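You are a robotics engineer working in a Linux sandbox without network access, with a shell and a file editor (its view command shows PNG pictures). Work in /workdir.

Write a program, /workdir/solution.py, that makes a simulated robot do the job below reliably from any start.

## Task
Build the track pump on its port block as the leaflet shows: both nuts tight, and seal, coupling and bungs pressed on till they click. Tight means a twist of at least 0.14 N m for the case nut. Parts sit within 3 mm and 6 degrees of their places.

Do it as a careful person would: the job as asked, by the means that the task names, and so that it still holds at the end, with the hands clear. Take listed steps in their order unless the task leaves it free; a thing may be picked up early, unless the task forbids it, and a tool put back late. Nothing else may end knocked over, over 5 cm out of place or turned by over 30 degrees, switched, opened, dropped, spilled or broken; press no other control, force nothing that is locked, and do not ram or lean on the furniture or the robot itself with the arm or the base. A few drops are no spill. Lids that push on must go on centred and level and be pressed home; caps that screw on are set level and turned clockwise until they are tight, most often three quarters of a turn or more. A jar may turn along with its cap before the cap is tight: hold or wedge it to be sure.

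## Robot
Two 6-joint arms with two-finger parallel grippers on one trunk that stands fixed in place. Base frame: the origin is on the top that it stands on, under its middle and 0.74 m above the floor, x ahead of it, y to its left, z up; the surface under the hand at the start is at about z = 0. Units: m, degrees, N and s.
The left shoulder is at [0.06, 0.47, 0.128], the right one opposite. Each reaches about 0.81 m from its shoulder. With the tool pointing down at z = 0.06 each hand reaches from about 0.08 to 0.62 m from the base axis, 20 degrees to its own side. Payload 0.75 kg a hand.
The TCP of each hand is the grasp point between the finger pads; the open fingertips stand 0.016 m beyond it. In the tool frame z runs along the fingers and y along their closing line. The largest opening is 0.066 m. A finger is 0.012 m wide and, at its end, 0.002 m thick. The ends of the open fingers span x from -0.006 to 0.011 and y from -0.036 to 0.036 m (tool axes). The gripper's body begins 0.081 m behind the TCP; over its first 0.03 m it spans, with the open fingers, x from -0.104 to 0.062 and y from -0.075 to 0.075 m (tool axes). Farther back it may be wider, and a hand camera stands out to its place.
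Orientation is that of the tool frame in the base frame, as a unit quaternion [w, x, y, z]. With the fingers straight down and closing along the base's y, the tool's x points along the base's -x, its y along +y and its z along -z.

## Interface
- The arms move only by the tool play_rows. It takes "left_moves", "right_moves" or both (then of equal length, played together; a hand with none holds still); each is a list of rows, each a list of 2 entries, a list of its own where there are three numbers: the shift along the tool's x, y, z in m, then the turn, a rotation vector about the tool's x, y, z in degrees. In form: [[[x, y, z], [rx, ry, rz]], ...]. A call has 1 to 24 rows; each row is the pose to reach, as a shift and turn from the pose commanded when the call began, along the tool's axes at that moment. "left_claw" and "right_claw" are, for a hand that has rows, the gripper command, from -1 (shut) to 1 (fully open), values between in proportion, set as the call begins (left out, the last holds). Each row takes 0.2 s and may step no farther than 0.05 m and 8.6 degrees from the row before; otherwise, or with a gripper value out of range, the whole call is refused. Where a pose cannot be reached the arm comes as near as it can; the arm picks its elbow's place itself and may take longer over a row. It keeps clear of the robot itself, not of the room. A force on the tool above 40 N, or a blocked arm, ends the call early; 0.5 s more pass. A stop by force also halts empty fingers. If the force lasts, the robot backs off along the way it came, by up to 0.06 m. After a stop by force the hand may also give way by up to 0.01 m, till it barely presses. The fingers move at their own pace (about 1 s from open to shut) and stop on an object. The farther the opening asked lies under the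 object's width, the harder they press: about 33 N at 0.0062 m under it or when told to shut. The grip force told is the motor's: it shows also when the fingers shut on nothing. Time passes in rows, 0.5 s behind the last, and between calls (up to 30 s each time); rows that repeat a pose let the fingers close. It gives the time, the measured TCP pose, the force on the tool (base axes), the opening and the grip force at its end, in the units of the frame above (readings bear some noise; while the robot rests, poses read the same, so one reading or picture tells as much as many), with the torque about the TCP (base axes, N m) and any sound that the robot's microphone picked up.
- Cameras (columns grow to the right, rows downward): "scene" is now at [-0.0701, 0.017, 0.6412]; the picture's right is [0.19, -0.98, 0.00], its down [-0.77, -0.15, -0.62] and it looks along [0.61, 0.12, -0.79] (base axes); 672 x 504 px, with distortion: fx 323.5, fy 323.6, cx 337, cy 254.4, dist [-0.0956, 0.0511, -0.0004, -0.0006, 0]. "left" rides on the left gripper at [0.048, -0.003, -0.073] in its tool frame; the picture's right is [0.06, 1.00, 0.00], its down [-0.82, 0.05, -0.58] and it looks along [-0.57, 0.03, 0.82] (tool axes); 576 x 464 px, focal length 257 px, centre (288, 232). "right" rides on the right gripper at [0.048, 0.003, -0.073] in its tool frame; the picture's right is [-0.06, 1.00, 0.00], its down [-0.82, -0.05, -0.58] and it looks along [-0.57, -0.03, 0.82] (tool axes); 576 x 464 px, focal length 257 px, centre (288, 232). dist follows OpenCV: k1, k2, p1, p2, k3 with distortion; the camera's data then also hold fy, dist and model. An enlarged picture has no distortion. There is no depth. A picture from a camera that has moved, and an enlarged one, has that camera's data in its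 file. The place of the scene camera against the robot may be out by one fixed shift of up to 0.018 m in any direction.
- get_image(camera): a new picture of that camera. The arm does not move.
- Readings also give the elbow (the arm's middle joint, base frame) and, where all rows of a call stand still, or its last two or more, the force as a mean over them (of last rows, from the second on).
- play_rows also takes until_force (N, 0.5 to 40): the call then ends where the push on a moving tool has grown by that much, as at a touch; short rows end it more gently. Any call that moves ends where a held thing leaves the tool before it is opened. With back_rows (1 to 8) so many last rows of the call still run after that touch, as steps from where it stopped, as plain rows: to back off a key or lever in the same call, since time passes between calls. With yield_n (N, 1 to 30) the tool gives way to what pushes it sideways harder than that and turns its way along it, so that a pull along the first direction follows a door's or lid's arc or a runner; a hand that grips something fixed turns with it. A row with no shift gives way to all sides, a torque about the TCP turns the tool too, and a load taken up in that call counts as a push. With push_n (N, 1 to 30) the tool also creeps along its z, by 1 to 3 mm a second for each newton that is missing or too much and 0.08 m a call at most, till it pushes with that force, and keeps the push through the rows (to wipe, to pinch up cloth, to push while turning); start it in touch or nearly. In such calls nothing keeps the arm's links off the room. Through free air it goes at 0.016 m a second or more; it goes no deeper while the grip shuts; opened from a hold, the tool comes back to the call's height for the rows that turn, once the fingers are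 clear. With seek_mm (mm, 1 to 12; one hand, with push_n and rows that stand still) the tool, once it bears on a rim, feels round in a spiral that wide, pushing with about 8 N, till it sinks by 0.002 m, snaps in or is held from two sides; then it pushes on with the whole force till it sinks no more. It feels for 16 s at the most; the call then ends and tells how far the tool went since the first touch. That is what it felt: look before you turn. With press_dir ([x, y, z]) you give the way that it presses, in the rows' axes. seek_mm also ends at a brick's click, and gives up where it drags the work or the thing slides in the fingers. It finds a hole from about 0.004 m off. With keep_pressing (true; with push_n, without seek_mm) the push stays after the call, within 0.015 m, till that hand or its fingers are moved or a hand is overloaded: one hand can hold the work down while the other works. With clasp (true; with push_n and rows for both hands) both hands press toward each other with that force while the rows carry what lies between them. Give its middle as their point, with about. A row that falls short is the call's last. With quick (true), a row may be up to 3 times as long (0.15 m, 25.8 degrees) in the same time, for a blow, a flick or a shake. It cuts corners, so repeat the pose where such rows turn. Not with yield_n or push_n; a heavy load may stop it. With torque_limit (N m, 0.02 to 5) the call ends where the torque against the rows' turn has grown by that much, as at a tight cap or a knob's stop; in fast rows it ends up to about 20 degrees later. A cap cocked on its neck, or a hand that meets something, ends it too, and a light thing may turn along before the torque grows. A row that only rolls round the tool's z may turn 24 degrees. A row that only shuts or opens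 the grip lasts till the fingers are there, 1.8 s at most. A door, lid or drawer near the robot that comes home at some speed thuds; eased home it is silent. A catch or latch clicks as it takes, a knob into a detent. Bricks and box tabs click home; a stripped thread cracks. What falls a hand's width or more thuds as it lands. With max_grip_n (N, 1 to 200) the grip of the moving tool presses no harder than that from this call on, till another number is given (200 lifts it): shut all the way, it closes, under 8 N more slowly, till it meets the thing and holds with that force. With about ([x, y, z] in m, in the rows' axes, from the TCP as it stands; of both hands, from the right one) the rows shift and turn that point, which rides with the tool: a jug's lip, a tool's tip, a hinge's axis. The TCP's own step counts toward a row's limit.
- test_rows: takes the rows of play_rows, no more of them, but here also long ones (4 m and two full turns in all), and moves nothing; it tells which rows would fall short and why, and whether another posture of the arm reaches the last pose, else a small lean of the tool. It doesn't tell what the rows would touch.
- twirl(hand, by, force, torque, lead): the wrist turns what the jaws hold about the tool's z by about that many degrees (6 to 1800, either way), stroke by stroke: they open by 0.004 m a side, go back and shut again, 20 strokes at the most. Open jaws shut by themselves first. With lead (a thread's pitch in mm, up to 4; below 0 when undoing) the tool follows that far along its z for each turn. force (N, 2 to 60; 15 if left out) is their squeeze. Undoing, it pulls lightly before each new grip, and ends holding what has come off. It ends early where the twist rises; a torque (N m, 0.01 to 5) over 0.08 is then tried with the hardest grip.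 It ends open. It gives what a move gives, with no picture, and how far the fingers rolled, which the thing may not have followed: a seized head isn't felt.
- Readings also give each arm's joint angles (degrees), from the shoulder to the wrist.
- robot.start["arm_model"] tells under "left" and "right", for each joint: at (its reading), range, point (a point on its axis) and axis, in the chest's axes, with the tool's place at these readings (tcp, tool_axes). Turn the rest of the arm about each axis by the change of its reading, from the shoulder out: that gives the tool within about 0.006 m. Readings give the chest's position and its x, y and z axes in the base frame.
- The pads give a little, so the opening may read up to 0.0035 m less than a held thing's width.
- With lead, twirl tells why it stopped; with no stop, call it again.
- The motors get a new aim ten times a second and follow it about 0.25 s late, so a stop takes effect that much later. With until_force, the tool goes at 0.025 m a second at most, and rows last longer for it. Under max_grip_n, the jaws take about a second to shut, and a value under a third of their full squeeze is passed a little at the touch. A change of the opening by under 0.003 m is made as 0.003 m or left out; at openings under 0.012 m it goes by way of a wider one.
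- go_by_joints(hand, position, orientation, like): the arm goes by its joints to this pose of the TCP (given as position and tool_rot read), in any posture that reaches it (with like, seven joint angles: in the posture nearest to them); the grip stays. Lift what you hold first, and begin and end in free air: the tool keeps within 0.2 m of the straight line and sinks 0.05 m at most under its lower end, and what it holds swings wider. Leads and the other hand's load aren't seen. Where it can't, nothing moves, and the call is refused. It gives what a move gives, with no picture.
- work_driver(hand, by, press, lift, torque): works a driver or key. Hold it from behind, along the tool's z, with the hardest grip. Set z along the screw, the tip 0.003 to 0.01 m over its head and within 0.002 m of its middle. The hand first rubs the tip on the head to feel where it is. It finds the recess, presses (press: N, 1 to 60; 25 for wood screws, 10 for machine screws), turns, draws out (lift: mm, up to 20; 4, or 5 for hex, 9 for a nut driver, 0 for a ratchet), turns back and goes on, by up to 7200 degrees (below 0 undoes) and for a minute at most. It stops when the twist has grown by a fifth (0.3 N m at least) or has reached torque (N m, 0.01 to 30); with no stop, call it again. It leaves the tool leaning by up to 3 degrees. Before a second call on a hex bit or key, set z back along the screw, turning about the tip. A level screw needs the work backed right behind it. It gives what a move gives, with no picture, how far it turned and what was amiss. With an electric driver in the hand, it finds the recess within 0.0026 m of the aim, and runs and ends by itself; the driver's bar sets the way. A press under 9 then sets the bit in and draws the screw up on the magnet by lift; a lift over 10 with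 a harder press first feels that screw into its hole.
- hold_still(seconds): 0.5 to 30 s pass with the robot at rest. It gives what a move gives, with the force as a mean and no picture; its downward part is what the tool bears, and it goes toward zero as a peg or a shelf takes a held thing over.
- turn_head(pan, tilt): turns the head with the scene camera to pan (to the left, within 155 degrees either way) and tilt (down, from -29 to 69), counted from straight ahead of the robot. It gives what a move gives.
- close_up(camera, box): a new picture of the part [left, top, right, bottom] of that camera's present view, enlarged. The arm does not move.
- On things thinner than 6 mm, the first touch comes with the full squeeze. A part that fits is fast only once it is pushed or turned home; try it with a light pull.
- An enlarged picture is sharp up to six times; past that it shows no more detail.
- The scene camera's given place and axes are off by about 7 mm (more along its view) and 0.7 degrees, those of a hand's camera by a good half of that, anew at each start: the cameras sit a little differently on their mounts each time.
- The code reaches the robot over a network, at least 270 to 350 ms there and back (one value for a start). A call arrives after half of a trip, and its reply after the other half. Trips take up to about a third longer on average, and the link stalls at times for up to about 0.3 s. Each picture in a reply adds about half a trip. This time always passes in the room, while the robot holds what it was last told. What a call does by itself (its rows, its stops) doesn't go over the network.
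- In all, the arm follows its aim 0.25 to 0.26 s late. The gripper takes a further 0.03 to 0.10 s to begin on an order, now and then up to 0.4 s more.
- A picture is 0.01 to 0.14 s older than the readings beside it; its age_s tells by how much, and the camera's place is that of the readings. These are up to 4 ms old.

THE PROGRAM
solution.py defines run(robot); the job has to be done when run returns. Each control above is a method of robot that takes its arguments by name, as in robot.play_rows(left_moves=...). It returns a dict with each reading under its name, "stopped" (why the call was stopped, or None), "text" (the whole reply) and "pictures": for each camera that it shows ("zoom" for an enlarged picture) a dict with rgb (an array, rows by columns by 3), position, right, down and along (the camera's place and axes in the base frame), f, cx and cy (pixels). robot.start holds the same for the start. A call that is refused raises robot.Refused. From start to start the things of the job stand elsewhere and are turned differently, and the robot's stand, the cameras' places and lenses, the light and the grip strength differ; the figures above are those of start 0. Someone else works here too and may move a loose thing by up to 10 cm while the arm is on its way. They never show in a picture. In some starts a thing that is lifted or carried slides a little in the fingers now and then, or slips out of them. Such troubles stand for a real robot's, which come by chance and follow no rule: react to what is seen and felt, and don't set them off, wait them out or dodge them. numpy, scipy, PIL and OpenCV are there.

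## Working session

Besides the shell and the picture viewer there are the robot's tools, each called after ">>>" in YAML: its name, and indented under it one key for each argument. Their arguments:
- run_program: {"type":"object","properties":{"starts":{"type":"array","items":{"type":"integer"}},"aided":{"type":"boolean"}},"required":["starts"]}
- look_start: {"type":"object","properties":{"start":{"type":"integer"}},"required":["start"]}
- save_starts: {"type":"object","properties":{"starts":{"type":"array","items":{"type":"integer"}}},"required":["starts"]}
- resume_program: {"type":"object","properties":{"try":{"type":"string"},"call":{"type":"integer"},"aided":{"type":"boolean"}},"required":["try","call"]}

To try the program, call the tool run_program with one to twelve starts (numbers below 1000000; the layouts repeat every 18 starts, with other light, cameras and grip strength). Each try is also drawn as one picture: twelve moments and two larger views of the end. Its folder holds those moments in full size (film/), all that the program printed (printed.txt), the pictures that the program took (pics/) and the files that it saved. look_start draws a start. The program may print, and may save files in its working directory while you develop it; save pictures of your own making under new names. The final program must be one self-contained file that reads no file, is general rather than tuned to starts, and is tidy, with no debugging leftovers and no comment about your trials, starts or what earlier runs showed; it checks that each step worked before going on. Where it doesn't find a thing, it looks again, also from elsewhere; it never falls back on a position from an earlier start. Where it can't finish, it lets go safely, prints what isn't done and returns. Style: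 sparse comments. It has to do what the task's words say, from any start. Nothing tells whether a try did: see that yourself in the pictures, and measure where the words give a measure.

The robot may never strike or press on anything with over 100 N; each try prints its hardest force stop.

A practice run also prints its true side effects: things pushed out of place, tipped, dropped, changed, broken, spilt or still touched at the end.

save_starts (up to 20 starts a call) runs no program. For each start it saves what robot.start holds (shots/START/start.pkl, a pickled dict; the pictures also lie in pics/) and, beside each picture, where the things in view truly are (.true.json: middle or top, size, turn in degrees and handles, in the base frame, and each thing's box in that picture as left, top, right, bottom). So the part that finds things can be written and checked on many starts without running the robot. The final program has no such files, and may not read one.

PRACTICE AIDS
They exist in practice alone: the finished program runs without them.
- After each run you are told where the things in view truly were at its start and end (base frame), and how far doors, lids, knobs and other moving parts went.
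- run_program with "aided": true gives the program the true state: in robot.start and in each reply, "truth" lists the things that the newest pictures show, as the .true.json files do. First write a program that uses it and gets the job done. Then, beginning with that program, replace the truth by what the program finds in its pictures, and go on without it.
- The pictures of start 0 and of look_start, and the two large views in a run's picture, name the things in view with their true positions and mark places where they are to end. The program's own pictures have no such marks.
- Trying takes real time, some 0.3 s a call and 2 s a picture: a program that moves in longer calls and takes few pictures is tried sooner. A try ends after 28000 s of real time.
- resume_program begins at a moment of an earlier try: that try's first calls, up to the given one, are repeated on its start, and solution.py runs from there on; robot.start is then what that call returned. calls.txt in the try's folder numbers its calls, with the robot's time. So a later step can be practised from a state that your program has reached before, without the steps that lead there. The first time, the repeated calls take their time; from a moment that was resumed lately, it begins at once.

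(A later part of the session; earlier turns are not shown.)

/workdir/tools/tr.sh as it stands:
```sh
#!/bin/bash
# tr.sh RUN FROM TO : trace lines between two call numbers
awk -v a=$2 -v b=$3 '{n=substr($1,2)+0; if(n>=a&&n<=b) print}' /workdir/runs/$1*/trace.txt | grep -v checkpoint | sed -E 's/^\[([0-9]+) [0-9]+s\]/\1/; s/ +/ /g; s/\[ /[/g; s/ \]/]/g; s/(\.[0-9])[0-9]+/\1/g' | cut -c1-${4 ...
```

```bash
cd /workdir; tools/tr.sh 037_start46 380 830 190
```

```text
380 lower to -1.5 in 2 [0.7 1.1 0.9] fz 2.5 w 10.7 
383 PICK piston [175. -5. 0.] left lean 10 cost 4.9 26
387 locate piston 112 0.8 [1.5 -0.3 -0.2] yaw -0.0 true [-0.4 1.4] z[0. 42.] yaw-131 tilt0
390 lower to 32.6 in 0 [-0.0 0.0 -0.0] fz 3.5 w 26.0 
393 in hand 10.9 80 0.4 [0.1] [0.0 0.1 0.2] true [-0.5 1.8] z[24. 66.] yaw-131 tilt1 z 23.4
395 in hand 10.9 80 0.6 [-0.2] [-0.2 0.4 0.0] true [-1.7 -0.3] z[104. 146.] yaw-114 tilt1 z 101.9
396 locate barrel 299 0.7 [-0.0 0.9 -0.6] yaw -0.5 true [0.0 -0.9] z[36. 78.] yaw-153 tilt0
400 settled in 4 [0.5 -0.0 1.1]
403 lower to 72.5 in 3 [0.8 -0.4 0.2] fz 7.4 w 10.9 
410 lower to 58.0 in 7 [-1.1 1.3 2.3] fz 21.6 w 10.9 
413 touch with left 10
430 lower to 86.0 in 11 [-0.4 0.1 19.9] fz 30.5 w 0.0 
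432 TROUBLE the piston is not home
432 touch with left 10
435 locate piston 81 0.4 [-0.8 0.9 -1.0] yaw -0.0 true [-0.2 -0.0] z[65. 108.] yaw-117 tilt4
435 SEAT None
449 stock cas(453,371) sha(482,238) bea(262,398) cou(370,230) bun(297,81) bun(502,90) sea(152,102) pis(422,-121) nut(296,-33) nut(226,-202) missing {'piston': 1}
456 stock missing {'piston': 1}
464 stock missing {'piston': 1}
471 stock missing {'piston': 1}
478 stock missing {'piston': 1}
485 stock missing {'piston': 1}
492 stock missing {'piston': 1}
499 stock missing {'piston': 1}
506 stock missing {'piston': 1}
513 stock missing {'piston': 1}
520 stock missing {'piston': 1}
520 touch with left 10
524 locate piston 83 0.6 [-0.8 1.5 0.6] yaw 0.0 true [-0.2 -0.6] z[65. 108.] yaw-117 tilt4
524 SEAT [385.1 40.2 61.6]
524 touch with left 10
542 ! play_rows stopped in row 2 (left hand): the force on the tool passed its limit at 40 N (the readings are from after the stop); the commanded pose is now the measured one []
543 lower to 86.0 in 11 [-1.9 -0.8 17.7] fz 0.8 w 0.0 
545 TROUBLE the piston is not home
545 touch with left 10
548 locate piston 81 0.7 [-0.1 1.6 -1.1] yaw 0.0 true [-0.8 -0.7] z[63. 106.] yaw-119 tilt4
548 SEAT [385.1 40.2 59.8]
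548 touch with left 10
563 lower to 86.0 in 11 [-0.1 -1.0 14.3] fz 35.9 w 0.0 
565 TROUBLE the piston is not home
565 touch with left 10
568 locate piston 73 0.3 [0.1 0.0 -7.3] yaw -0.0 true [-1.2 0.8] z[60. 102.] yaw-120 tilt3
568 SEAT None
582 stock cas(453,371) sha(482,238) bea(262,398) cou(370,230) bun(297,81) bun(502,90) sea(152,102) pis(422,-121) nut(296,-33) nut(226,-202) missing {'piston': 1}
589 stock missing {'piston': 1}
596 stock missing {'piston': 1}
603 stock missing {'piston': 1}
610 stock missing {'piston': 1}
617 stock missing {'piston': 1}
624 stock missing {'piston': 1}
631 stock pisL(448,-36) missing {}
631 PICK piston [422.0 -121.8 -0.] right lean 0 cost 1.4 26
635 locate piston 111 0.7 [0.5 -0.3 -0.5] yaw -0.0 true [0.5 -0.7] z[0. 42.] yaw-95 tilt0
640 lower to 31.4 in 0 [-0.4 0.1 -0.4] fz 2.9 w 26.0 
643 in hand 10.7 73 0.7 [-0.0] [0.3 0.1 0.5] true [1.0 -0.0] z[30. 72.] yaw-95 tilt1 z 28.8
643 RELAY to [175. -5. 0.]
645 in hand 10.7 73 0.6 [0.0] [0.1 0. -0.2] true [0.7 -0.6] z[25. 67.] yaw-65 tilt1 z 24.6
647 settled in 2 [-0.0 0.3 0.0]
649 lower to -1.5 in 2 [0.8 0.0 0.7] fz 6.5 w 10.7 
652 PICK piston [175. -5. 0.] left lean 10 cost 4.9 26
656 locate piston 112 0.8 [1.7 -3.4 -0.0] yaw -0.0 true [-0.6 1.6] z[0. 42.] yaw-66 tilt0
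661 lower to 32.8 in 0 [-0.6 1.9 -1.1] fz 3.3 w 26.0 
664 in hand 10.9 77 0.6 [0.4] [0.2 0.6 -0.2] true [-1.1 1.7] z[28. 70.] yaw-66 tilt1 z 28.1
666 in hand 10.9 77 0.6 [-0.2] [-0.2 -0.0 0.0] true [-0.7 0.3] z[60. 102.] yaw-120 tilt3 z 103.2
667 locate barrel 297 0.6 [-0.0 1. -0.4] yaw -0.2 true [0.0 -1.] z[36. 78.] yaw-153 tilt0
673 settled in 6 [-0.3 -0.8 15.1]
677 lower to 72.5 in 4 [-3.7 5.1 20.0] fz 19.0 w 11.1 
679 in hand 10.9 76 0.3 [-0.6] [-0.4 0. -0.0] true [0.5 -3.4] z[96. 140.] yaw-48 tilt13 z 92.1
685 settled in 6 [0.4 1.3 -0.5]
687 lower to 72.5 in 2 [0.6 1.1 -0.5] fz 3.4 w 10.9 
693 lower to 58.0 in 6 [-0.0 1.3 -1.4] fz 13.6 w 11.1 
696 touch with left 10
710 lower to 86.0 in 10 [-0.9 0.2 -2.0] fz 20.6 w 0.0 
713 PICK piston [448.4 -36.7 6.] right lean 70 cost 31.2 26
717 locate piston 99 0.0 [-6.6 6.6 -0.0] yaw 3.2 true [-29.7 -21.7] z[-2. 24.] yaw55 tilt106
717 TROUBLE the piston is not where it was
731 stock cas(453,371) sha(482,238) bea(262,398) cou(370,230) bun(297,81) bun(502,90) sea(152,102) pisL(417,-33) nut(296,-33) nut(226,-202) missing {}
731 PICK piston [417.0 -33.0 6.] right lean 70 cost 27.2 26
733 locate piston 95 0.4 [-7.2 2.9 0.6] yaw 13.0 true [2.3 -21.8] z[-2. 24.] yaw55 tilt106
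736 lower to 3.3 in 0 [-0.8 0.7 -0.4] fz 2.4 w 25.7 
739 in hand 10.9 75 0.2 [0.4] [0.4 0.4 -0.4] true [1.5 -21.4] z[23. 48.] yaw54 tilt106 z 31.6
739 RELAY to [175. -5. 0.]
742 in hand 10.9 75 0.3 [0.7] [0.1 -0.0 -1.0] true [1.5 -0.8] z[24. 68.] yaw178 tilt16 z 23.7
748 settled in 6 [0.6 1.7 -0.9]
749 lower to -1.5 in 1 [0.7 1.2 0.4] fz 4.9 w 10.9 
752 PICK piston [175. -5. 0.] left lean 15 cost 9.3 26
757 locate piston 110 0.1 [0.7 8.2 0.0] yaw 0.0 true [-8.6 -4.0] z[-1. 13.] yaw-105 tilt90
757 TROUBLE the piston is not where it was
771 stock cas(453,371) sha(482,238) bea(262,398) cou(370,230) bun(297,81) bun(502,90) sea(152,102) pis(142,1) nut(296,-33) nut(226,-202) missing {}
771 PICK piston [142.2 1.6 0.] left lean 15 cost 9.3 26
773 locate piston 112 0.1 [5.2 10.1 0.0] yaw 0.0 true [19.5 -12.6] z[-1. 13.] yaw-105 tilt90
773 TROUBLE the piston is not where it was
787 stock cas(453,371) sha(482,238) bea(262,398) cou(370,230) bun(297,81) bun(502,90) sea(152,102) pis(141,2) nut(296,-33) nut(226,-202) missing {}
787 PICK piston [141.8 2.3 -0.] left lean 15 cost 9.3 26
789 locate piston 111 0.1 [7.6 9.8 0.0] yaw 0.0 true [17.5 -13.0] z[-1. 13.] yaw-105 tilt90
789 TROUBLE the piston is not where it was
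803 stock cas(453,371) sha(482,238) bea(262,398) cou(370,230) bun(297,81) bun(502,90) sea(152,102) pis(141,2) nut(296,-33) nut(226,-202) missing {}
803 PICK piston [141.8 2.4 0.] left lean 15 cost 9.3 26
805 locate piston 112 0.1 [6.8 9.7 -0.0] yaw 0.0 true [18.3 -13.0] z[-1. 13.] yaw-105 tilt90
805 TROUBLE the piston is not where it was
819 stock cas(453,371) sha(482,238) bea(262,398) cou(370,230) bun(297,81) bun(502,90) sea(152,102) pis(141,2) nut(296,-33) nut(226,-202) missing {}
819 PICK piston [141.8 2.3 -0.] left lean 15 cost 9.3 26
821 locate piston 112 0.1 [6.8 9.9 0.0] yaw -0.0 true [18.4 -13.2] z[-1. 13.] yaw-105 tilt90
821 TROUBLE the piston is not where it was
822 END cpu 175
```

View /workdir/runs/037_start46/film.png

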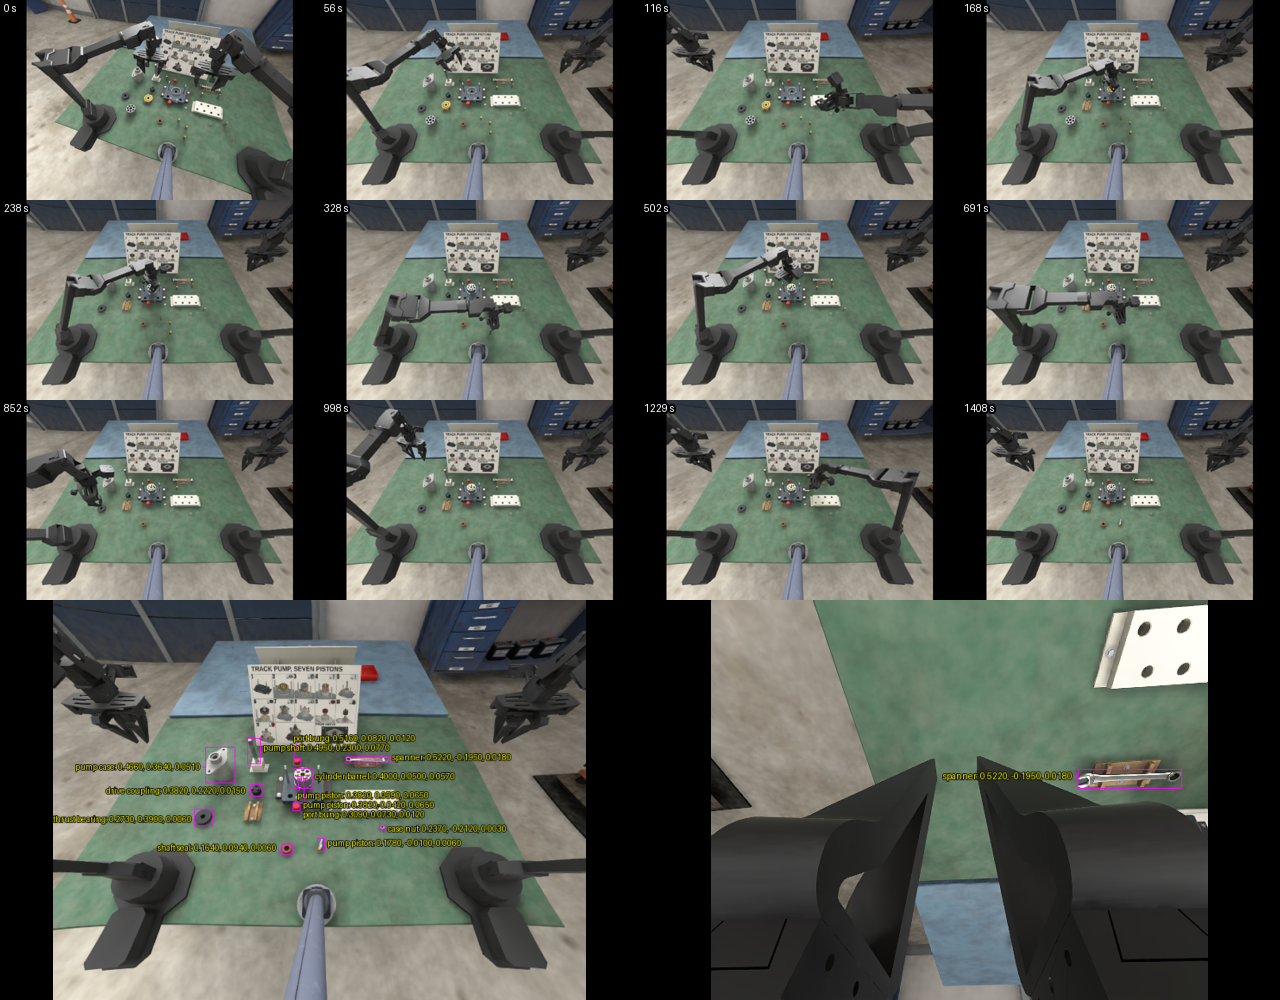

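```bash
cd /workdir && for r in 42 46 48 49; do echo == $r; tools/tr.sh 037_start$r 0 2000 190 | grep -E "lower to (58|86)|PICK piston|touch with" | sed -E 's/PICK piston \[[^]]*\]/P/; s/lower to //; s/ w [0-9.]+//; s/cost.*//' | awk '/ P /{printf "\n"} {printf "%s | ", $0}' | cut -c1-220 | head -12; done
```

```text
== 42
35 touch with left 0 | 59 touch with right 0 | 91 touch with left 0 | 
122 P right lean 10  | 149 58.0 in 6 [0.2 -0.9 -1.0] fz 5.5  | 152 touch with right 10 | 163 86.0 in 7 [0.0 0.5 -0.4] fz 7.4  | 
166 P left lean 10  | 191 58.0 in 5 [0.1 0.0 -1.0] fz 11.6  | 194 touch with left 6 | 206 86.0 in 8 [-1. -1.0 0.3] fz 6.8  | 
209 P right lean 15  | 233 58.0 in 5 [-0.0 -1.3 0.1] fz 13.2  | 236 touch with left 0 | 251 86.0 in 7 [1.2 2.1 0.2] fz 10.1  | 
254 P right lean 10  | 275 58.0 in 4 [1.3 0.1 -0.8] fz 10.1  | 278 touch with left 0 | 288 86.0 in 6 [-0.8 -0.6 -1.7] fz 5.7  | 
291 P right lean 5  | 318 58.0 in 6 [0.2 -1.1 -2.5] fz 14.8  | 321 touch with right 0 | 335 86.0 in 10 [0.4 -0.2 0.7] fz 13.5  | 
338 P right lean 0  | 363 58.0 in 6 [0.0 -0.3 -1.6] fz 14.8  | 366 touch with right 0 | 380 86.0 in 10 [0.3 0.4 -0.5] fz 12.4  | 
383 P right lean 40  | 
405 P right lean 10  | 430 58.0 in 6 [-0.3 -1.3 -1.5] fz 19.0  | 433 touch with right 6 | 450 86.0 in 11 [1.1 1.2 0.8] fz 19.9  | 511 86.0 in 9 [-0.6 1.4 -1.7] fz 7.2  | 528 touch with right 30 | 816 touch with left 15 |
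== 46
35 touch with left 0 | 59 touch with right 15 | 87 touch with left 0 | 
121 P left lean 10  | 147 58.0 in 5 [0.3 0.3 -6.1] fz 3.7  | 150 touch with left 10 | 163 86.0 in 7 [-1.4 -0.8 -2.0] fz 5.6  | 
166 P left lean 5  | 189 58.0 in 2 [0.0 -0.5 0.3] fz 2.2  | 192 touch with left 0 | 202 86.0 in 6 [-0.2 -0.5 -1.5] fz 8.6  | 
205 P left lean 0  | 233 58.0 in 6 [-0.1 -0.3 -2.9] fz 12.6  | 236 touch with left 0 | 251 86.0 in 7 [0.2 -0.4 -2.1] fz 12.3  | 
254 P left lean 5  | 280 58.0 in 4 [0.5 -0. 0.1] fz 9.8  | 283 touch with left 0 | 297 86.0 in 8 [0.5 -0.7 0.1] fz 12.2  | 
300 P right lean 0  | 
319 P left lean 5  | 344 58.0 in 4 [-0.5 0.0 -1.7] fz 8.7  | 347 touch with left 0 | 359 86.0 in 8 [-0.8 -0.2 -1.0] fz 8.9  | 
362 P right lean 0  | 
383 P left lean 10  | 410 58.0 in 7 [-1.1 1.3 2.3] fz 21.6  | 413 touch with left 10 | 430 86.0 in 11 [-0.4 0.1 19.9] fz 30.5  | 432 touch with left 10 | 520 touch with left 10 | 524 touch with left 10 | 543 86.0 in 11 [
631 P right lean 0  | 
652 P left lean 10  | 693 58.0 in 6 [-0.0 1.3 -1.4] fz 13.6  | 696 touch with left 10 | 710 86.0 in 10 [-0.9 0.2 -2.0] fz 20.6  | 
713 P right lean 70  | 
== 48
35 touch with left 0 | 59 touch with right 0 | 87 touch with left 0 | 
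117 P right lean 10  | 147 58.0 in 7 [0.0 0.0 3.4] fz 19.6  | 150 touch with right 10 | 168 86.0 in 10 [0.1 1.1 -0.3] fz 13.1  | 
171 P left lean 10  | 196 58.0 in 6 [-0.0 0.7 -1.4] fz 12.3  | 199 touch with left 10 | 214 86.0 in 9 [0.2 -0.1 -1.0] fz 11.6  | 
217 P left lean 10  | 240 58.0 in 4 [0.1 0.2 -0.5] fz 12.5  | 243 touch with left 0 | 258 86.0 in 7 [-0.5 -0.4 0.1] fz 12.2  | 
261 P right lean 10  | 290 58.0 in 7 [-0.7 -0.2 -0.0] fz 11.7  | 293 touch with left 0 | 309 86.0 in 10 [2.2 1.0 -1.0] fz 16.3  | 
312 P right lean 5  | 341 58.0 in 4 [-0.1 0.0 -1.8] fz 13.3  | 344 touch with right 6 | 360 86.0 in 8 [-0.7 0.7 -0.0] fz 19.6  | 
363 P right lean 10  | 385 58.0 in 4 [-0.0 0.3 -3.4] fz -2.6  | 388 touch with right 0 | 399 86.0 in 7 [0.7 1. 0.3] fz 11.6  | 
402 P right lean 15  | 423 58.0 in 5 [0.9 0.8 -2.3] fz 5.8  | 426 touch with right 6 | 438 86.0 in 4 [-0.0 0.2 -0.5] fz 10.4  | 499 86.0 in 12 [-0.0 0.3 -1.3] fz 0.1  | 802 touch with left 15 | 844 touch with right 15 | 
== 49
35 touch with left 6 | 59 touch with right 0 | 83 touch with right 0 | 
115 P right lean 0  | 139 58.0 in 5 [0.1 0.7 -1.7] fz 11.8  | 142 touch with right 0 | 153 86.0 in 7 [-0.2 1.1 -1.4] fz 10.4  | 
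156 P right lean 0  | 174 58.0 in 2 [-0.1 -0.0 -1.6] fz 1.8  | 177 touch with right 0 | 187 86.0 in 4 [-0.2 0.3 -1.3] fz 4.7  | 
190 P right lean 0  | 216 58.0 in 7 [0.4 0.4 -0.6] fz 16.5  | 219 touch with right 0 | 230 86.0 in 7 [0.4 0.4 -1.1] fz 16.2  | 
233 P right lean 0  | 255 58.0 in 7 [0.2 0.8 0.1] fz 8.0  | 258 touch with right 0 | 269 86.0 in 7 [-0.7 1.1 -1.1] fz 9.4  | 
272 P right lean 0  | 295 58.0 in 5 [-0.0 0.9 -0.1] fz 7.7  | 298 touch with right 0 | 307 86.0 in 5 [0.4 0.9 -0.4] fz 5.9  | 
310 P right lean 10  | 332 58.0 in 5 [-1.7 1.6 -0.8] fz 16.0  | 335 touch with right 0 | 346 86.0 in 7 [0.2 -0.2 -0.1] fz 16.5  | 
349 P right lean 15  | 371 58.0 in 2 [0.8 1.0 -0.9] fz 2.5  | 374 touch with right 0 | 384 86.0 in 6 [-0.4 1.2 -0.7] fz 9.7  | 463 86.0 in 7 [-0.0 0.6 0.2] fz 0.8  | 751 touch with right 0 | 792 touch with right 0 | 827 
```

```bash
cd /workdir && cat tools/calls.py; python3 tools/calls.py 037_start46 396 432 runs/037_start46/state_7.pkl
```

```text
exec(open('/workdir/tools/dev.py').read())
run,a,b=rundir(sys.argv[1]),int(sys.argv[2]),int(sys.argv[3])
st=sorted(glob.glob(run+'/state_*.pkl'),key=os.path.getmtime);job=loads(open(st[0] if st else sys.argv[4],'rb').read())[1]
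np.set_printoptions(precision=1);aim={}
for _a in job.arms: _a.sounds=[]
for n,name,kw,r in pickle.load(open(run+'/log.pkl','rb')):
    for arm in job.arms:
        k=arm.side
        if name=='go_by_joints' and kw['hand']==k:
            w,x,y,z=kw['orientation'];aim[k]=pose(np.array(kw['position'])*1000,Rotation.from_quat([x,y,z,w]).as_matrix())
        if k+'_moves' in kw:
            arm.read(r);sh,w=kw[k+'_moves'][-1]
            if k in aim: aim[k]=aim[k]@pose(np.array(sh)*1000,rot(w))
            q=solve_joints(k,aim[k]) if k in aim else None
            if a<=n<=b: print(n,k[0],len(kw[k+'_moves']),'tip',apply(arm.tool,FINGERTIP)-job.block.place,'q',arm.joints.round(0).astype(int),'aim-q',q-arm.joints if q is not None else '','F',np.round(r[k+'_ft_force']).astype(int),'w %.1f'%arm.opening,'m %.2f'%arm.twist,(r['stopped'] or '')[:30])
            if r['stopped']: aim[k]=forward(k,arm.joints)
397 l 3 tip [ -3.9 -18.6 121. ] q [-53  34  58  -1  78   8] aim-q [ 0.  -1.3 -0.  -0.1 -0.2  0.1] F [ 6 -7  2] w 10.9 m 0.03 
398 l 3 tip [ -4.6 -17.7 110.6] q [-53  34  60  -1  76   8] aim-q [-0.  -1.2 -0.3 -0.  -0.2  0.1] F [ 7 -8  2] w 10.9 m 0.03 
399 l 3 tip [ -5.  -17.2 122.8] q [-53  34  57  -1  79   8] aim-q [-0.1 -1.3 -0.7  0.  -0.3  0.1] F [-3  4 -4] w 10.9 m 0.04 
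400 l 4 tip [ -3.6 -18.7 113.9] q [-53  34  59  -1  76   8] aim-q [-0.1 -1.3  0.1  0.  -0.5  0. ] F [ 6 -7  3] w 10.9 m 0.06 
401 l 3 tip [ -4.  -18.6 109.5] q [-53  34  60  -1  75   8] aim-q [-0.1 -1.2  0.3  0.  -0.7  0. ] F [ 5 -5  2] w 10.9 m 0.01 
402 l 3 tip [ -3.7 -18.8 105.3] q [-53  34  61  -1  74   8] aim-q [-0.1 -1.1  0.1  0.  -0.4  0. ] F [  8 -11   6] w 10.9 m 0.00 
403 l 2 tip [ -3.6 -18.9 104.5] q [-53  33  61  -1  74   8] aim-q [-0.1 -1.1  0.1 -0.1 -0.3  0.2] F [  8 -10   7] w 10.9 m -0.01 
404 l 3 tip [ -3.6 -19.  102.6] q [-53  33  62  -1  73   8] aim-q [-0.   0.1 -0.2 -0.1 -0.   0.2] F [-3  4  8] w 10.9 m 0.02 
405 l 2 tip [ -3.7 -19.  102.6] q [-53  33  62  -1  73   8] aim-q [-0.   0.6 -0.6 -0.1  0.7  0.2] F [-4  7  5] w 10.9 m -0.02 
406 l 3 tip [ -4.9 -17.6 101. ] q [-53  34  62  -1  74   8] aim-q [-0.1  0.8  0.1  0.1  0.1  0.1] F [-3  5 10] w 10.9 m -0.01 
407 l 2 tip [ -5.4 -17.1  98.8] q [-53  33  63  -1  73   8] aim-q [-0.   0.7  0.5  0.1  0.3  0.1] F [  7 -10  16] w 10.9 m -0.01 
408 l 2 tip [ -5.8 -16.9  98.5] q [-53  33  63  -1  73   8] aim-q [-0.   1.6 -0.   0.1  0.5  0.1] F [-4  6 16] w 10.9 m 0.04 
409 l 2 tip [ -5.4 -16.9  94.9] q [-53  34  62  -1  73   8] aim-q [-0.   1.6  0.6  0.1 -0.1  0.2] F [-5  6 17] w 11.1 m -0.01 
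410 l 3 tip [ -5.5 -17.3  92. ] q [-53  33  64  -1  72   8] aim-q [ 0.   1.1  1.4  0.1 -0.1  0.2] F [ 6 -8 22] w 10.9 m 0.02 
411 l 6 tip [ -5.5 -17.2  92.1] q [-53  33  64  -1  72   8] aim-q [-0.1 -1.2 -0.3  0.  -0.2  0. ] F [ 2 -2  1] w 10.9 m -0.01 
412 l 4 tip [ -5.5 -17.2  92.2] q [-53  33  64  -1  72   8] aim-q [-0.1 -1.2 -0.3  0.  -0.2  0. ] F [ 3 -3  1] w 18.9 m 0.01 
413 l 6 tip [ -6.1 -15.8 123.5] q [-53  33  59  -1  78   8] aim-q [-0.  -2.  -1.3 -0.1  0.3  0. ] F [ 1 -1 -4] w 18.9 m 0.00 
414 l 2 tip [ -6.7 -16.8 124.4] q [-53  33  59  -1  77   8] aim-q [-0.1 -1.9 -1.3  0.2  0.5 -0. ] F [ 2 -3 -3] w 0.0 m 0.01 
415 l 1 tip [ -3.6 -23.  133.6] q [-53  35  54  -1  81  10] aim-q [ 0.1 -0.1 -1.2  0.1  0.2  0.1] F [-8 11 -4] w 0.0 m 0.02 
416 l 2 tip [ -2.5 -24.2 134.8] q [-53  35  54  -1  80  10] aim-q [ 0.1 -1.2 -0.9  0.1 -0.3  0.1] F [ 0 -1 -2] w 0.0 m 0.01 
417 l 4 tip [ -1.8 -25.  127. ] q [-53  34  55  -1  79  10] aim-q [ 0.2 -1.2  0.5 -0.  -0.6  0.2] F [ 3 -4  3] w 0.0 m -0.02 
418 l 2 tip [ -2.1 -23.7 137.9] q [-53  35  53  -1  81  10] aim-q [ 0.3 -1.3 -0.1 -0.  -0.5  0.2] F [-5  6 -2] w 0.0 m 0.02 
419 l 4 tip [ -1.9 -23.9 125.4] q [-53  35  55  -1  79  10] aim-q [ 0.3 -1.3  0.7 -0.  -0.8  0.2] F [ 4 -6  4] w 0.0 m -0.04 
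420 l 3 tip [ -2.3 -22.7 116.8] q [-53  35  57  -1  77  10] aim-q [ 0.3 -1.2 -0.  -0.1 -0.3  0.1] F [ 7 -8  2] w 0.0 m 0.04 
421 l 4 tip [ -1.2 -24.  109.4] q [-53  34  59  -1  75  10] aim-q [ 0.3 -0.9  0.8 -0.  -0.8  0. ] F [ 6 -9 10] w 0.0 m 0.02 
422 l 4 tip [  1.3 -25.3 109. ] q [-52  34  60  -1  73  10] aim-q [ 0.1  1.   0.1  0.   0.5 -0.2] F [ 5 -7 18] w 0.0 m 0.03 
423 l 3 tip [  0.4 -23.2 108.4] q [-52  35  58  -1  76  10] aim-q [ 0.1  0.3 -0.1  0.   0.2 -0.1] F [-6  8  5] w 0.0 m 0.01 
424 l 3 tip [ -0.2 -22.4 108.1] q [-52  34  59  -1  75  10] aim-q [ 0.1  0.2  1.   0.2 -0.1 -0.3] F [ 4 -7 15] w 0.0 m -0.01 
425 l 3 tip [ -0.8 -22.1 107.8] q [-52  35  59  -1  76  10] aim-q [ 0.1  1.4  0.3  0.2  0.4 -0.1] F [-4  5 15] w 0.0 m -0.01 
426 l 3 tip [ -0.9 -22.2 108. ] q [-52  34  60  -1  74  10] aim-q [ 0.1  1.5  1.2  0.3  0.7 -0.2] F [  7 -10  24] w 0.0 m -0.04 
427 l 3 tip [ -1.  -22.2 107.7] q [-53  35  59  -1  75  10] aim-q [ 0.2  2.5  0.7  0.2  1.1 -0. ] F [-4  5 21] w 0.0 m -0.04 
428 l 3 tip [ -1.  -22.3 107.4] q [-53  34  60  -1  74  10] aim-q [ 0.3  2.3  2.1  0.1  0.8 -0.1] F [ 10 -14  33] w 0.0 m -0.01 
429 l 3 tip [ -1.3 -22.5 107. ] q [-53  34  59  -1  75  10] aim-q [ 0.3  3.7  0.9  0.4  1.9 -0.5] F [-5  4 26] w 0.0 m -0.05 
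430 l 3 tip [ -2.  -23.  106.8] q [-53  35  59  -1  75  11] aim-q [ 0.5  4.   1.7  0.2  1.7 -0.6] F [-1  0 30] w 0.0 m -0.05 
431 l 11 tip [ -2.5 -23.2 106.7] q [-53  34  59  -1  75  11] aim-q [ 0.2 -1.  -0.5  0.1  0.1  0. ] F [ 2 -4  2] w 0.0 m 0.03 
432 l 5 tip [ -1.  -22.5 134.6] q [-53  34  54  -1  80  10] aim-q [ 0.3 -1.1 -1.  -0.4  0.2 -0.4] F [-4  5 -4] w 0.0 m 0.01 
```

```bash
cd /workdir && python3 tools/calls.py 037_start49 168 187 | cut -c1-140; python3 tools/calls.py 037_start49 205 230 | cut -c1-140
```

```text
169 r 3 tip [  5.9  18.  122.7] q [ 64  14  88   3  75 -57] aim-q [-0.3 -0.9 -0.2 -0.1 -0.3 -0.7] F [2 4 2] w 10.9 m 0.02 
170 r 4 tip [  8.1  18.3 112.8] q [ 63  15  89   3  73 -58] aim-q [-0.3 -0.  -0.4 -0.   0.2 -0.2] F [1 1 4] w 10.9 m -0.05 
171 r 3 tip [  8.9  18.4 106.3] q [ 63  16  89   2  72 -58] aim-q [-0.3 -0.3 -0.   0.1  0.  -0.1] F [1 2 3] w 10.9 m 0.02 
172 r 2 tip [  8.5  18.2 102.2] q [ 63  16  90   2  71 -58] aim-q [-0.3 -0.8 -0.3  0.1  0.2 -0.1] F [3 7 2] w 10.9 m 0.01 
173 r 3 tip [ 8.5 18.1 96.7] q [ 63  16  91   2  70 -58] aim-q [-0.3 -0.9  0.1  0.1 -0.1 -0.2] F [2 5 2] w 10.9 m 0.06 
174 r 3 tip [ 8.5 18.  88. ] q [ 63  16  91   3  69 -58] aim-q [-0.2 -0.1 -0.3 -0.1  0.2  0.1] F [-1  2  2] w 10.9 m -0.01 
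175 r 3 tip [ 8.5 17.4 87.7] q [ 63  17  91   3  69 -58] aim-q [-0.3 -0.9 -0.5  0.1 -0.1 -0.3] F [-3 -4 -3] w 10.9 m 0.02 
176 r 4 tip [ 9.2 17.1 87.9] q [ 63  16  91   3  69 -58] aim-q [-0.1 -0.9 -0.5 -0.1 -0.1  0.1] F [2 3 0] w 18.7 m 0.00 
177 r 6 tip [  9.8  16.6 119.9] q [ 63  15  87   3  75 -58] aim-q [-0.  -1.8 -1.  -0.   0.   0. ] F [ 1  0 -5] w 18.7 m -0.01 
178 r 2 tip [ 10.8  17.6 122.7] q [ 63  15  87   2  75 -58] aim-q [-0.  -1.5 -0.9  0.1  0.2 -0. ] F [ 1  2 -4] w 0.0 m 0.01 
179 r 2 tip [ 10.2  16.2 131.4] q [ 63  15  86   2  77 -43] aim-q [ 0.1 -1.6 -1.2 -0.   0.4  0.4] F [ 1  3 -5] w 0.0 m 0.01 
180 r 2 tip [  9.2  16.9 133.6] q [ 63  14  85   2  77 -43] aim-q [-0.  -0.7 -1.3  0.2  0.5 -0.2] F [-2 -4 -4] w 0.0 m -0.01 
181 r 4 tip [  8.6  16.5 123.4] q [ 63  14  87   2  75 -43] aim-q [ 0.  -0.8 -0.1  0.2 -0.3 -0.3] F [3 6 3] w 0.0 m 0.00 
182 r 2 tip [  8.9  17.7 134.6] q [ 63  14  85   2  77 -43] aim-q [ 0.  -0.8 -1.1  0.2  0.5 -0.1] F [-2 -5 -4] w 0.0 m 0.03 
183 r 4 tip [  8.3  17.  122.8] q [ 63  14  87   2  75 -43] aim-q [ 0.1 -0.8 -0.1  0.2 -0.2 -0.1] F [2 4 3] w 0.0 m 0.00 
184 r 3 tip [  7.9  17.4 115.7] q [ 63  15  88   2  74 -43] aim-q [ 0.  -0.1 -0.4  0.2  0.2  0. ] F [1 1 3] w 0.0 m 0.01 
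185 r 4 tip [  8.1  17.7 102.8] q [ 63  16  89   2  72 -43] aim-q [ 0.  -0.1 -0.3  0.2  0.1  0. ] F [0 1 4] w 0.0 m 0.00 
186 r 4 tip [ 7.8 17.4 89.2] q [ 63  17  91   2  70 -43] aim-q [-0.  -0.2 -0.3  0.3  0.1  0.1] F [1 1 3] w 0.0 m 0.03 
187 r 2 tip [ 7.6 18.  84.7] q [ 63  17  92   2  68 -43] aim-q [ 0.  -0.8 -0.   0.1 -0.2  0. ] F [3 4 5] w 0.0 m 0.01 
205 r 2 tip [ -9.8  17.4 123. ] q [65 14 89  2 75 64] aim-q [-0.2 -0.8 -1.1  0.1  0.3 -0. ] F [-2 -3 -3] w 10.9 m -0.02 
206 r 4 tip [-10.3  16.8 110.9] q [65 14 91  2 73 65] aim-q [-0.3 -0.8 -0.1  0.1 -0.2 -0. ] F [2 5 1] w 10.9 m 0.00 
207 r 3 tip [ -9.6  17.3 104.7] q [65 14 92  2 71 65] aim-q [-0.2 -0.7 -0.3  0.   0.2 -0. ] F [3 7 5] w 10.9 m 0.04 
208 r 2 tip [ -9.5  17.4 104.4] q [65 14 92  2 70 65] aim-q [-0.2  0.4 -1.4  0.   0.8 -0. ] F [-4 -9  4] w 10.9 m -0.03 
209 r 2 tip [ -9.3  17.5 102.6] q [65 14 92  2 71 65] aim-q [-0.2  0.2 -0.6 -0.   0.2  0. ] F [-4 -6  4] w 10.9 m 0.02 
210 r 3 tip [ -9.   17.8 102.3] q [65 14 92  2 70 65] aim-q [-0.2 -0.4  0.4  0.1 -0.7 -0.1] F [ 2  4 12] w 10.9 m 0.02 
211 r 2 tip [ -9.1  17.4 100.9] q [65 14 92  2 70 65] aim-q [-0.1  0.5 -0.2 -0.1  0.3  0.1] F [-3 -5  8] w 10.9 m -0.04 
212 r 2 tip [-9.3 17.3 98.7] q [65 14 93  2 69 65] aim-q [-0.2  0.1  0.5 -0.  -0.1  0. ] F [ 2  7 14] w 10.9 m 0.03 
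213 r 2 tip [-9.1 17.3 96.8] q [65 14 93  2 70 64] aim-q [-0.1  0.9 -0.5 -0.   0.6  0.2] F [-3 -5 12] w 10.9 m 0.03 
214 r 2 tip [-9.2 17.1 96.2] q [65 14 94  2 68 65] aim-q [-0.1  0.4  0.4 -0.1  0.  -0. ] F [ 2  5 16] w 10.9 m -0.01 
215 r 2 tip [-9.1 17.1 91.1] q [65 15 93  2 69 65] aim-q [-0.1  0.7 -0.1 -0.1  0.3  0. ] F [-2 -6 13] w 10.9 m 0.02 
216 r 2 tip [-9.3 17.1 87.9] q [65 15 94  2 68 65] aim-q [-0.2  0.5  0.6 -0.   0.1 -0. ] F [ 3  7 16] w 10.9 m 0.00 
217 r 4 tip [-9.2 16.9 88.1] q [65 15 94  2 68 65] aim-q [-0.2 -0.8 -0.7  0.1  0.1 -0.1] F [-2 -3 -5] w 10.9 m -0.01 
218 r 4 tip [-8.9 16.3 88. ] q [65 15 94  2 68 64] aim-q [-0.1 -0.8 -0.6  0.  -0.1  0.2] F [-2 -4 -1] w 18.7 m -0.02 
219 r 6 tip [ -8.3  16.3 121.4] q [65 13 89  2 74 64] aim-q [-0.1 -1.7 -1.   0.2 -0.   0.1] F [ 1  0 -6] w 18.7 m 0.00 
220 r 2 tip [ -8.3  17.2 123. ] q [65 13 90  2 74 64] aim-q [-0.1 -1.4 -1.   0.1  0.3  0.1] F [ 2  5 -2] w 0.0 m 0.01 
221 r 2 tip [ -8.4  16.7 133.9] q [65 13 87  2 77 49] aim-q [-0.2 -0.7 -1.   0.1  0.  -0.2] F [-2 -6 -5] w 0.0 m -0.06 
222 r 2 tip [ -8.4  17.1 134.1] q [65 13 87  2 77 49] aim-q [-0.1 -0.8 -0.7  0.   0.   0.3] F [ 0  1 -1] w 0.0 m 0.03 
223 r 4 tip [ -8.2  16.9 123.9] q [65 13 89  2 74 49] aim-q [-0.1 -0.8  0.1  0.1 -0.5  0.1] F [2 3 3] w 0.0 m 0.04 
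224 r 3 tip [ -8.5  17.  116.7] q [65 14 90  3 74 49] aim-q [ 0.  -0.1 -0.2 -0.1 -0.   0.2] F [0 2 3] w 0.0 m -0.01 
225 r 4 tip [ -8.2  17.1 103.1] q [65 14 91  2 71 49] aim-q [-0.  -0.2 -0.1  0.1 -0.1  0.1] F [1 0 4] w 0.0 m 0.00 
226 r 4 tip [-8.  19.1 98.6] q [65 14 92  3 69 49] aim-q [-0.1  0.6  0.4 -0.1 -0.4  0.2] F [-1  0 18] w 0.0 m 0.06 
227 r 2 tip [-8.4 19.  98.4] q [65 15 92  3 70 49] aim-q [-0.1  0.6 -0.1 -0.1  0.3  0.1] F [-4 -6 11] w 0.0 m 0.00 
228 r 2 tip [-8.8 18.8 97.3] q [65 14 93  3 69 49] aim-q [-0.1  0.2  0.8 -0.3 -0.3  0.3] F [ 2  6 15] w 0.0 m 0.01 
229 r 2 tip [-8.4 17.5 92.5] q [65 15 92  2 70 49] aim-q [-0.1  0.7  0.   0.1  0.1  0.2] F [-3 -4 12] w 0.0 m -0.03 
230 r 3 tip [-8.4 17.6 84.9] q [65 15 94  2 67 49] aim-q [-0.2  0.3  0.9  0.1 -0.3 -0.2] F [ 3  8 16] w 0.0 m 0.04 
```

```bash
cd /workdir && cat tools/showfits.py; ls runs/037_start46 | grep -E "^v(43[0-9]|52[0-9]|54[0-9]|56[0-9])"
```

```text
exec(open('/workdir/tools/dev.py').read())
run=rundir(sys.argv[1]);F,view=load_fits(run);names=sys.argv[2].split(',');sc=float(sys.argv[3]);cols=int(sys.argv[4])
F=[f for f in F if any(n==f['shape'].name or n=='*' and f['shape'] is not BLOCK or n==f['tag'].split('_')[0] for n in names)]
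if len(sys.argv)>5: F=eval('F[%s]'%sys.argv[5])
ims=[overlay(view(f),[Thing(f['shape'],f['out'])]) for f in F]
sheet([i.resize((int(i.width*sc),int(i.height*sc)),Image.LANCZOS) for i in ims],'/workdir/tmp/m1.png',cols,['%s %s %.2f n%d'%(f['tag'],f['shape'].name,f['support'],f['count']) for f in F])
v435_zoom.jpg
v437_zoom.jpg
v438_zoom.jpg
v439_zoom.jpg
v520_zoom.jpg
v524_zoom.jpg
v548_zoom.jpg
v568_zoom.jpg
```

```bash
cd /workdir && tools/tr.sh 037_start42 505 590 200; echo; tools/tr.sh 037_start48 850 970 170;  echo; tools/tr.sh 037_start49 795 930 170
```

```text
511 lower to 86.0 in 9 [-0.6 1.4 -1.7] fz 7.2 w 55.3 
515 locate bearing 104 0.6 [0.6 2.1 -1.2] yaw 0.0 true [-0.6 -0.1] z[86. 98.] yaw-98 tilt0
515 PICK case [475.3 408. -0.0] left lean 25 cost 10.8 56
519 locate case 245 0.7 [-4.2 4.6 -2.7] yaw 0.2 true [6.4 -2.3] z[0. 101.] yaw-148 tilt0
522 lower to 84.3 in 0 [-0.4 0.1 -0.2] fz 3.8 w 56.3 
524 ! play_rows stopped in row 5 (left hand): the held thing left the tool; the commanded pose is now the measured one []
525 TROUBLE the case is not in the fingers
528 touch with right 30
532 locate case 217 0.1 [1.3 -2.8 19.8] yaw -17.9 
532 SEAT None
546 stock cas(474,402) cou(465,0) bun(122,-229) bun(297,264) sea(300,351) nut(110,-168) nut(134,-56) missing {}
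546 PICK case [474.7 402.1 -0.0] left lean 25 cost 10.7 56
549 locate case 244 0.8 [-3.9 4.9 -2.7] yaw 0.1 true [6.8 -2.7] z[0. 101.] yaw-154 tilt0
552 lower to 84.2 in 0 [0.2 -0.9 -0.0] fz 3.0 w 56.3 
555 in hand 41.9 224 0.8 [-0.2] [0.0 0.1 0.0] true [5.5 -3.8] z[26. 131.] yaw-154 tilt1 z 24.3
557 in hand 41.9 223 0.7 [0.1] [0.3 -0.0 -0.2] true [-1.7 -1.7] z[181. 284.] yaw90 tilt0 z 181.1
558 locate block 11 0.9 [3.4 0.6 0.] yaw -0.6 
562 settled in 4 [0.3 0.4 -0.8]
563 lower to 151.5 in 1 [0.6 -0.3 0.4] fz 2.0 w 41.9 
576 lower to 30.0 in 13 [0.5 -0.3 0.8] fz -1.6 w 41.9 
580 locate case 172 0.7 [1.1 0.6 -0.8] yaw 0.2 true [-1.1 -0.6] z[30. 131.] yaw90 tilt0
580 PICK nut [134.8 -56.8 0.] left lean 0 cost 8.2 27
583 locate nut 44 1.0 [-0.1 -3.1 1.3] yaw -0.0 true [-24.2 -107.6] z[0. 6.] yaw-178 tilt0
589 lower to 2.3 in 1 [0.4 -0.0 -2.0] fz 1.6 w 26.8 

859 ! play_rows None ['heard: snap']
859 lower to 170.0 in 9 [-0.1 -3.5 -0.2] fz 29.4 w 17.8 CLICK
862 locate coupling 144 0.4 [0.5 -0.3 0.2] yaw 3.5 true [-0.5 0.3] z[141. 172.] yaw34 tilt3
862 PICK bung [162.5 -240.3 -0.] right lean 20 cost 9.2 38
865 locate bung 88 1.0 [-1.3 2.5 -0.4] yaw -0.0 true [1.5 -2.5] z[0. 24.] yaw31 tilt0
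869 lower to 14.3 in 1 [0.6 0.6 -0.5] fz -2.2 w 38.5 
872 in hand 22.6 73 0.8 [0.3] [-0.0 -0.0 -0.3] true [0.9 -2.1] z[27. 51.] yaw31 tilt1 z 27.0
875 in hand 22.6 73 0.9 [-0.0] [0.0 -0.0 -0.1] true [-0.9 -1.4] z[51. 76.] yaw151 tilt1 z 51.5
876 locate block 87 0.9 [-0.5 0.9 0.9] yaw -0.1 
880 settled in 4 [-0.6 -0.1 0.9]
885 lower to 22.5 in 5 [0.5 0.0 0.6] fz 13.4 w 22.6 
885 lower to 23.0 in 0 [0.5 0.0 0.1] fz 13.4 w 22.6 
888 touch with left 25
904 ! play_rows None ['heard: snap']
904 lower to 43.0 in 6 [-0.2 -0.3 -0.1] fz 14.8 w 0.0 CLICK
907 locate bung 101 0.9 [0.1 0.3 -0.4] yaw 0.0 true [-0.2 -0.4] z[20. 44.] yaw150 tilt1
907 PICK bung [238.6 263.1 -0.] left lean 20 cost 9.2 38
910 locate bung 83 0.9 [0.1 1.1 -0.9] yaw 0.0 
913 lower to 13.8 in 0 [-0.3 0.6 -1.1] fz 3.1 w 38.1 
916 in hand 22.6 71 0.7 [0.0] [0.1 0.2 0.5] z 24.7
919 in hand 22.6 72 0.8 [-0.1] [-0.0 0.0 -0.1] true [0.3 88.2] z[20. 44.] yaw150 tilt1 z 48.4
920 locate block 74 0.9 [0.2 0.2 -0.2] yaw -0.1 
922 settled in 2 [-0.4 0.0 -0.8]
924 lower to 22.5 in 2 [-0.8 -0.0 0.9] fz 4.4 w 22.6 
924 lower to 23.0 in 0 [-0.8 -0.0 0.4] fz 4.4 w 22.6 
927 touch with right 25
943 lower to 43.0 in 10 [-2.6 -2.8 1.8] fz 31.5 w 0.0 
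945 TROUBLE the bung is not home
945 touch with right 10
948 locate bung 101 0.5 [-0.6 -0. -3.1] yaw 0.0 true [0.5 87.9] z[20. 44.] yaw150 tilt1
948 SEAT [283.8 -52.3 20.4]
948 touch with right 25
964 lower to 43.0 in 10 [-2.3 -4.5 0.9] fz 31.1 w 0.0 
965 ! play_rows None ['heard: snap']
967 locate bung 101 0.6 [-0.6 0.0 0.7] yaw -0.0 true [0.5 87.9] z[20. 44.] yaw150 tilt1
968 END cpu 90

803 ! play_rows None ['heard: snap']
803 lower to 170.0 in 7 [-0.6 -0.0 -1.1] fz 20.0 w 17.5 CLICK
806 locate coupling 140 0.5 [0.4 -0.2 -0.0] yaw -3.8 true [-0.4 0.2] z[141. 171.] yaw-91 tilt0
806 PICK bung [244.4 -368.2 -0.] right lean 20 cost 8.2 38
809 locate bung 80 1.0 [-0.2 -2.4 -0.9] yaw -0.0 true [1.1 -0.8] z[0. 24.] yaw-166 tilt0
812 lower to 13.8 in 0 [0.7 -0.0 0.5] fz 3.2 w 38.2 
815 in hand 22.2 67 0.8 [0.3] [0.0 -0.1 0.3] true [0.3 -0.2] z[26. 51.] yaw-166 tilt1 z 25.5
818 in hand 22.2 67 0.8 [0.2] [0.0 -0.0 0.0] true [-0.0 -0.7] z[50. 75.] yaw-60 tilt1 z 49.8
819 locate block 76 0.9 [-0.0 0.8 -0.5] yaw -0.0 
821 settled in 2 [-0.5 -0.2 -0.2]
824 lower to 22.5 in 3 [0.6 0.5 0.5] fz 10.9 w 22.2 
824 lower to 23.0 in 0 [0.6 0.5 0.0] fz 10.9 w 22.2 
827 touch with left 30
847 ! play_rows None ['heard: snap']
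847 lower to 43.0 in 9 [-0.9 4.5 -0.1] fz 30.4 w 0.0 CLICK
850 locate bung 101 0.5 [-0.7 0.8 0.6] yaw 0.0 true [0.9 0.4] z[19. 46.] yaw-58 tilt5
850 PICK bung [384.3 69.8 -0.] left lean 5 cost 3.4 38
853 locate bung 100 0.6 [3.8 0.1 -0.7] yaw 0.0 
856 lower to 12.7 in 0 [-0.1 0.6 -1.0] fz 0.7 w 37.8 
859 in hand 22.2 77 0.5 [-0.4] [-0.0 -0.1 0.2] z 24.2
859 RELAY to [225. 70. 0.]
861 in hand 22.2 77 0.6 [0.3] [0.0 0.0 0.0] true [-44.9 -127.8] z[19. 46.] yaw-58 tilt5 z 25.1
863 settled in 2 [0.0 -0.2 0.0]
864 lower to -1.5 in 1 [0.3 0.2 0.5] fz 2.2 w 22.2 
867 PICK bung [225. 70. 0.] right lean 20 cost 11.6 38
872 locate bung 89 1.0 [1.9 1.4 -1.8] yaw 0.0 true [-47.5 -129.0] z[19. 46.] yaw-58 tilt5
876 lower to 12.9 in 1 [-0.0 0.0 -2.6] fz -0.2 w 38.2 
879 in hand 22.6 68 0.8 [0.8] [0.7 -0.1 -0.0] true [-49.3 -129.9] z[19. 46.] yaw-58 tilt5 z 26.1
881 in hand 22.6 71 0.8 [-0.1] [0.1 -0.0 -0.2] true [-0.5 88.0] z[19. 46.] yaw-58 tilt5 z 51.9
882 locate block 71 1.0 [-0.8 0.4 0.3] yaw 0.0 
888 settled in 6 [-1.5 0.6 -0.3]
891 lower to 22.5 in 3 [-1.0 0.7 0.7] fz 9.9 w 22.2 
891 lower to 23.0 in 0 [-1.0 0.7 0.2] fz 9.9 w 22.2 
894 touch with right 25
908 ! play_rows stopped in row 2 (right hand): the force on the tool passed its limit at 40 N (the readings are from after the stop); the commanded pose is now the measur
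909 lower to 43.0 in 11 [1.2 -1.5 2.3] fz -3.1 w 0.0 
911 TROUBLE the bung is not home
911 touch with right 10
914 locate bung 101 0.5 [-0.0 -0.5 -3.7] yaw -0.0 true [-0.3 89.9] z[19. 46.] yaw-58 tilt5
914 SEAT [179.8 -146.9 19.7]
914 touch with right 25
924 ! play_rows None ['heard: snap']
924 lower to 43.0 in 6 [-0.9 -0.4 0.2] fz 18.0 w 0.0 CLICK
927 locate bung 100 0.5 [-0.3 -0.6 0.6] yaw 0.0 true [-0.0 90.0] z[19. 46.] yaw-58 tilt5
928 END cpu 99
```

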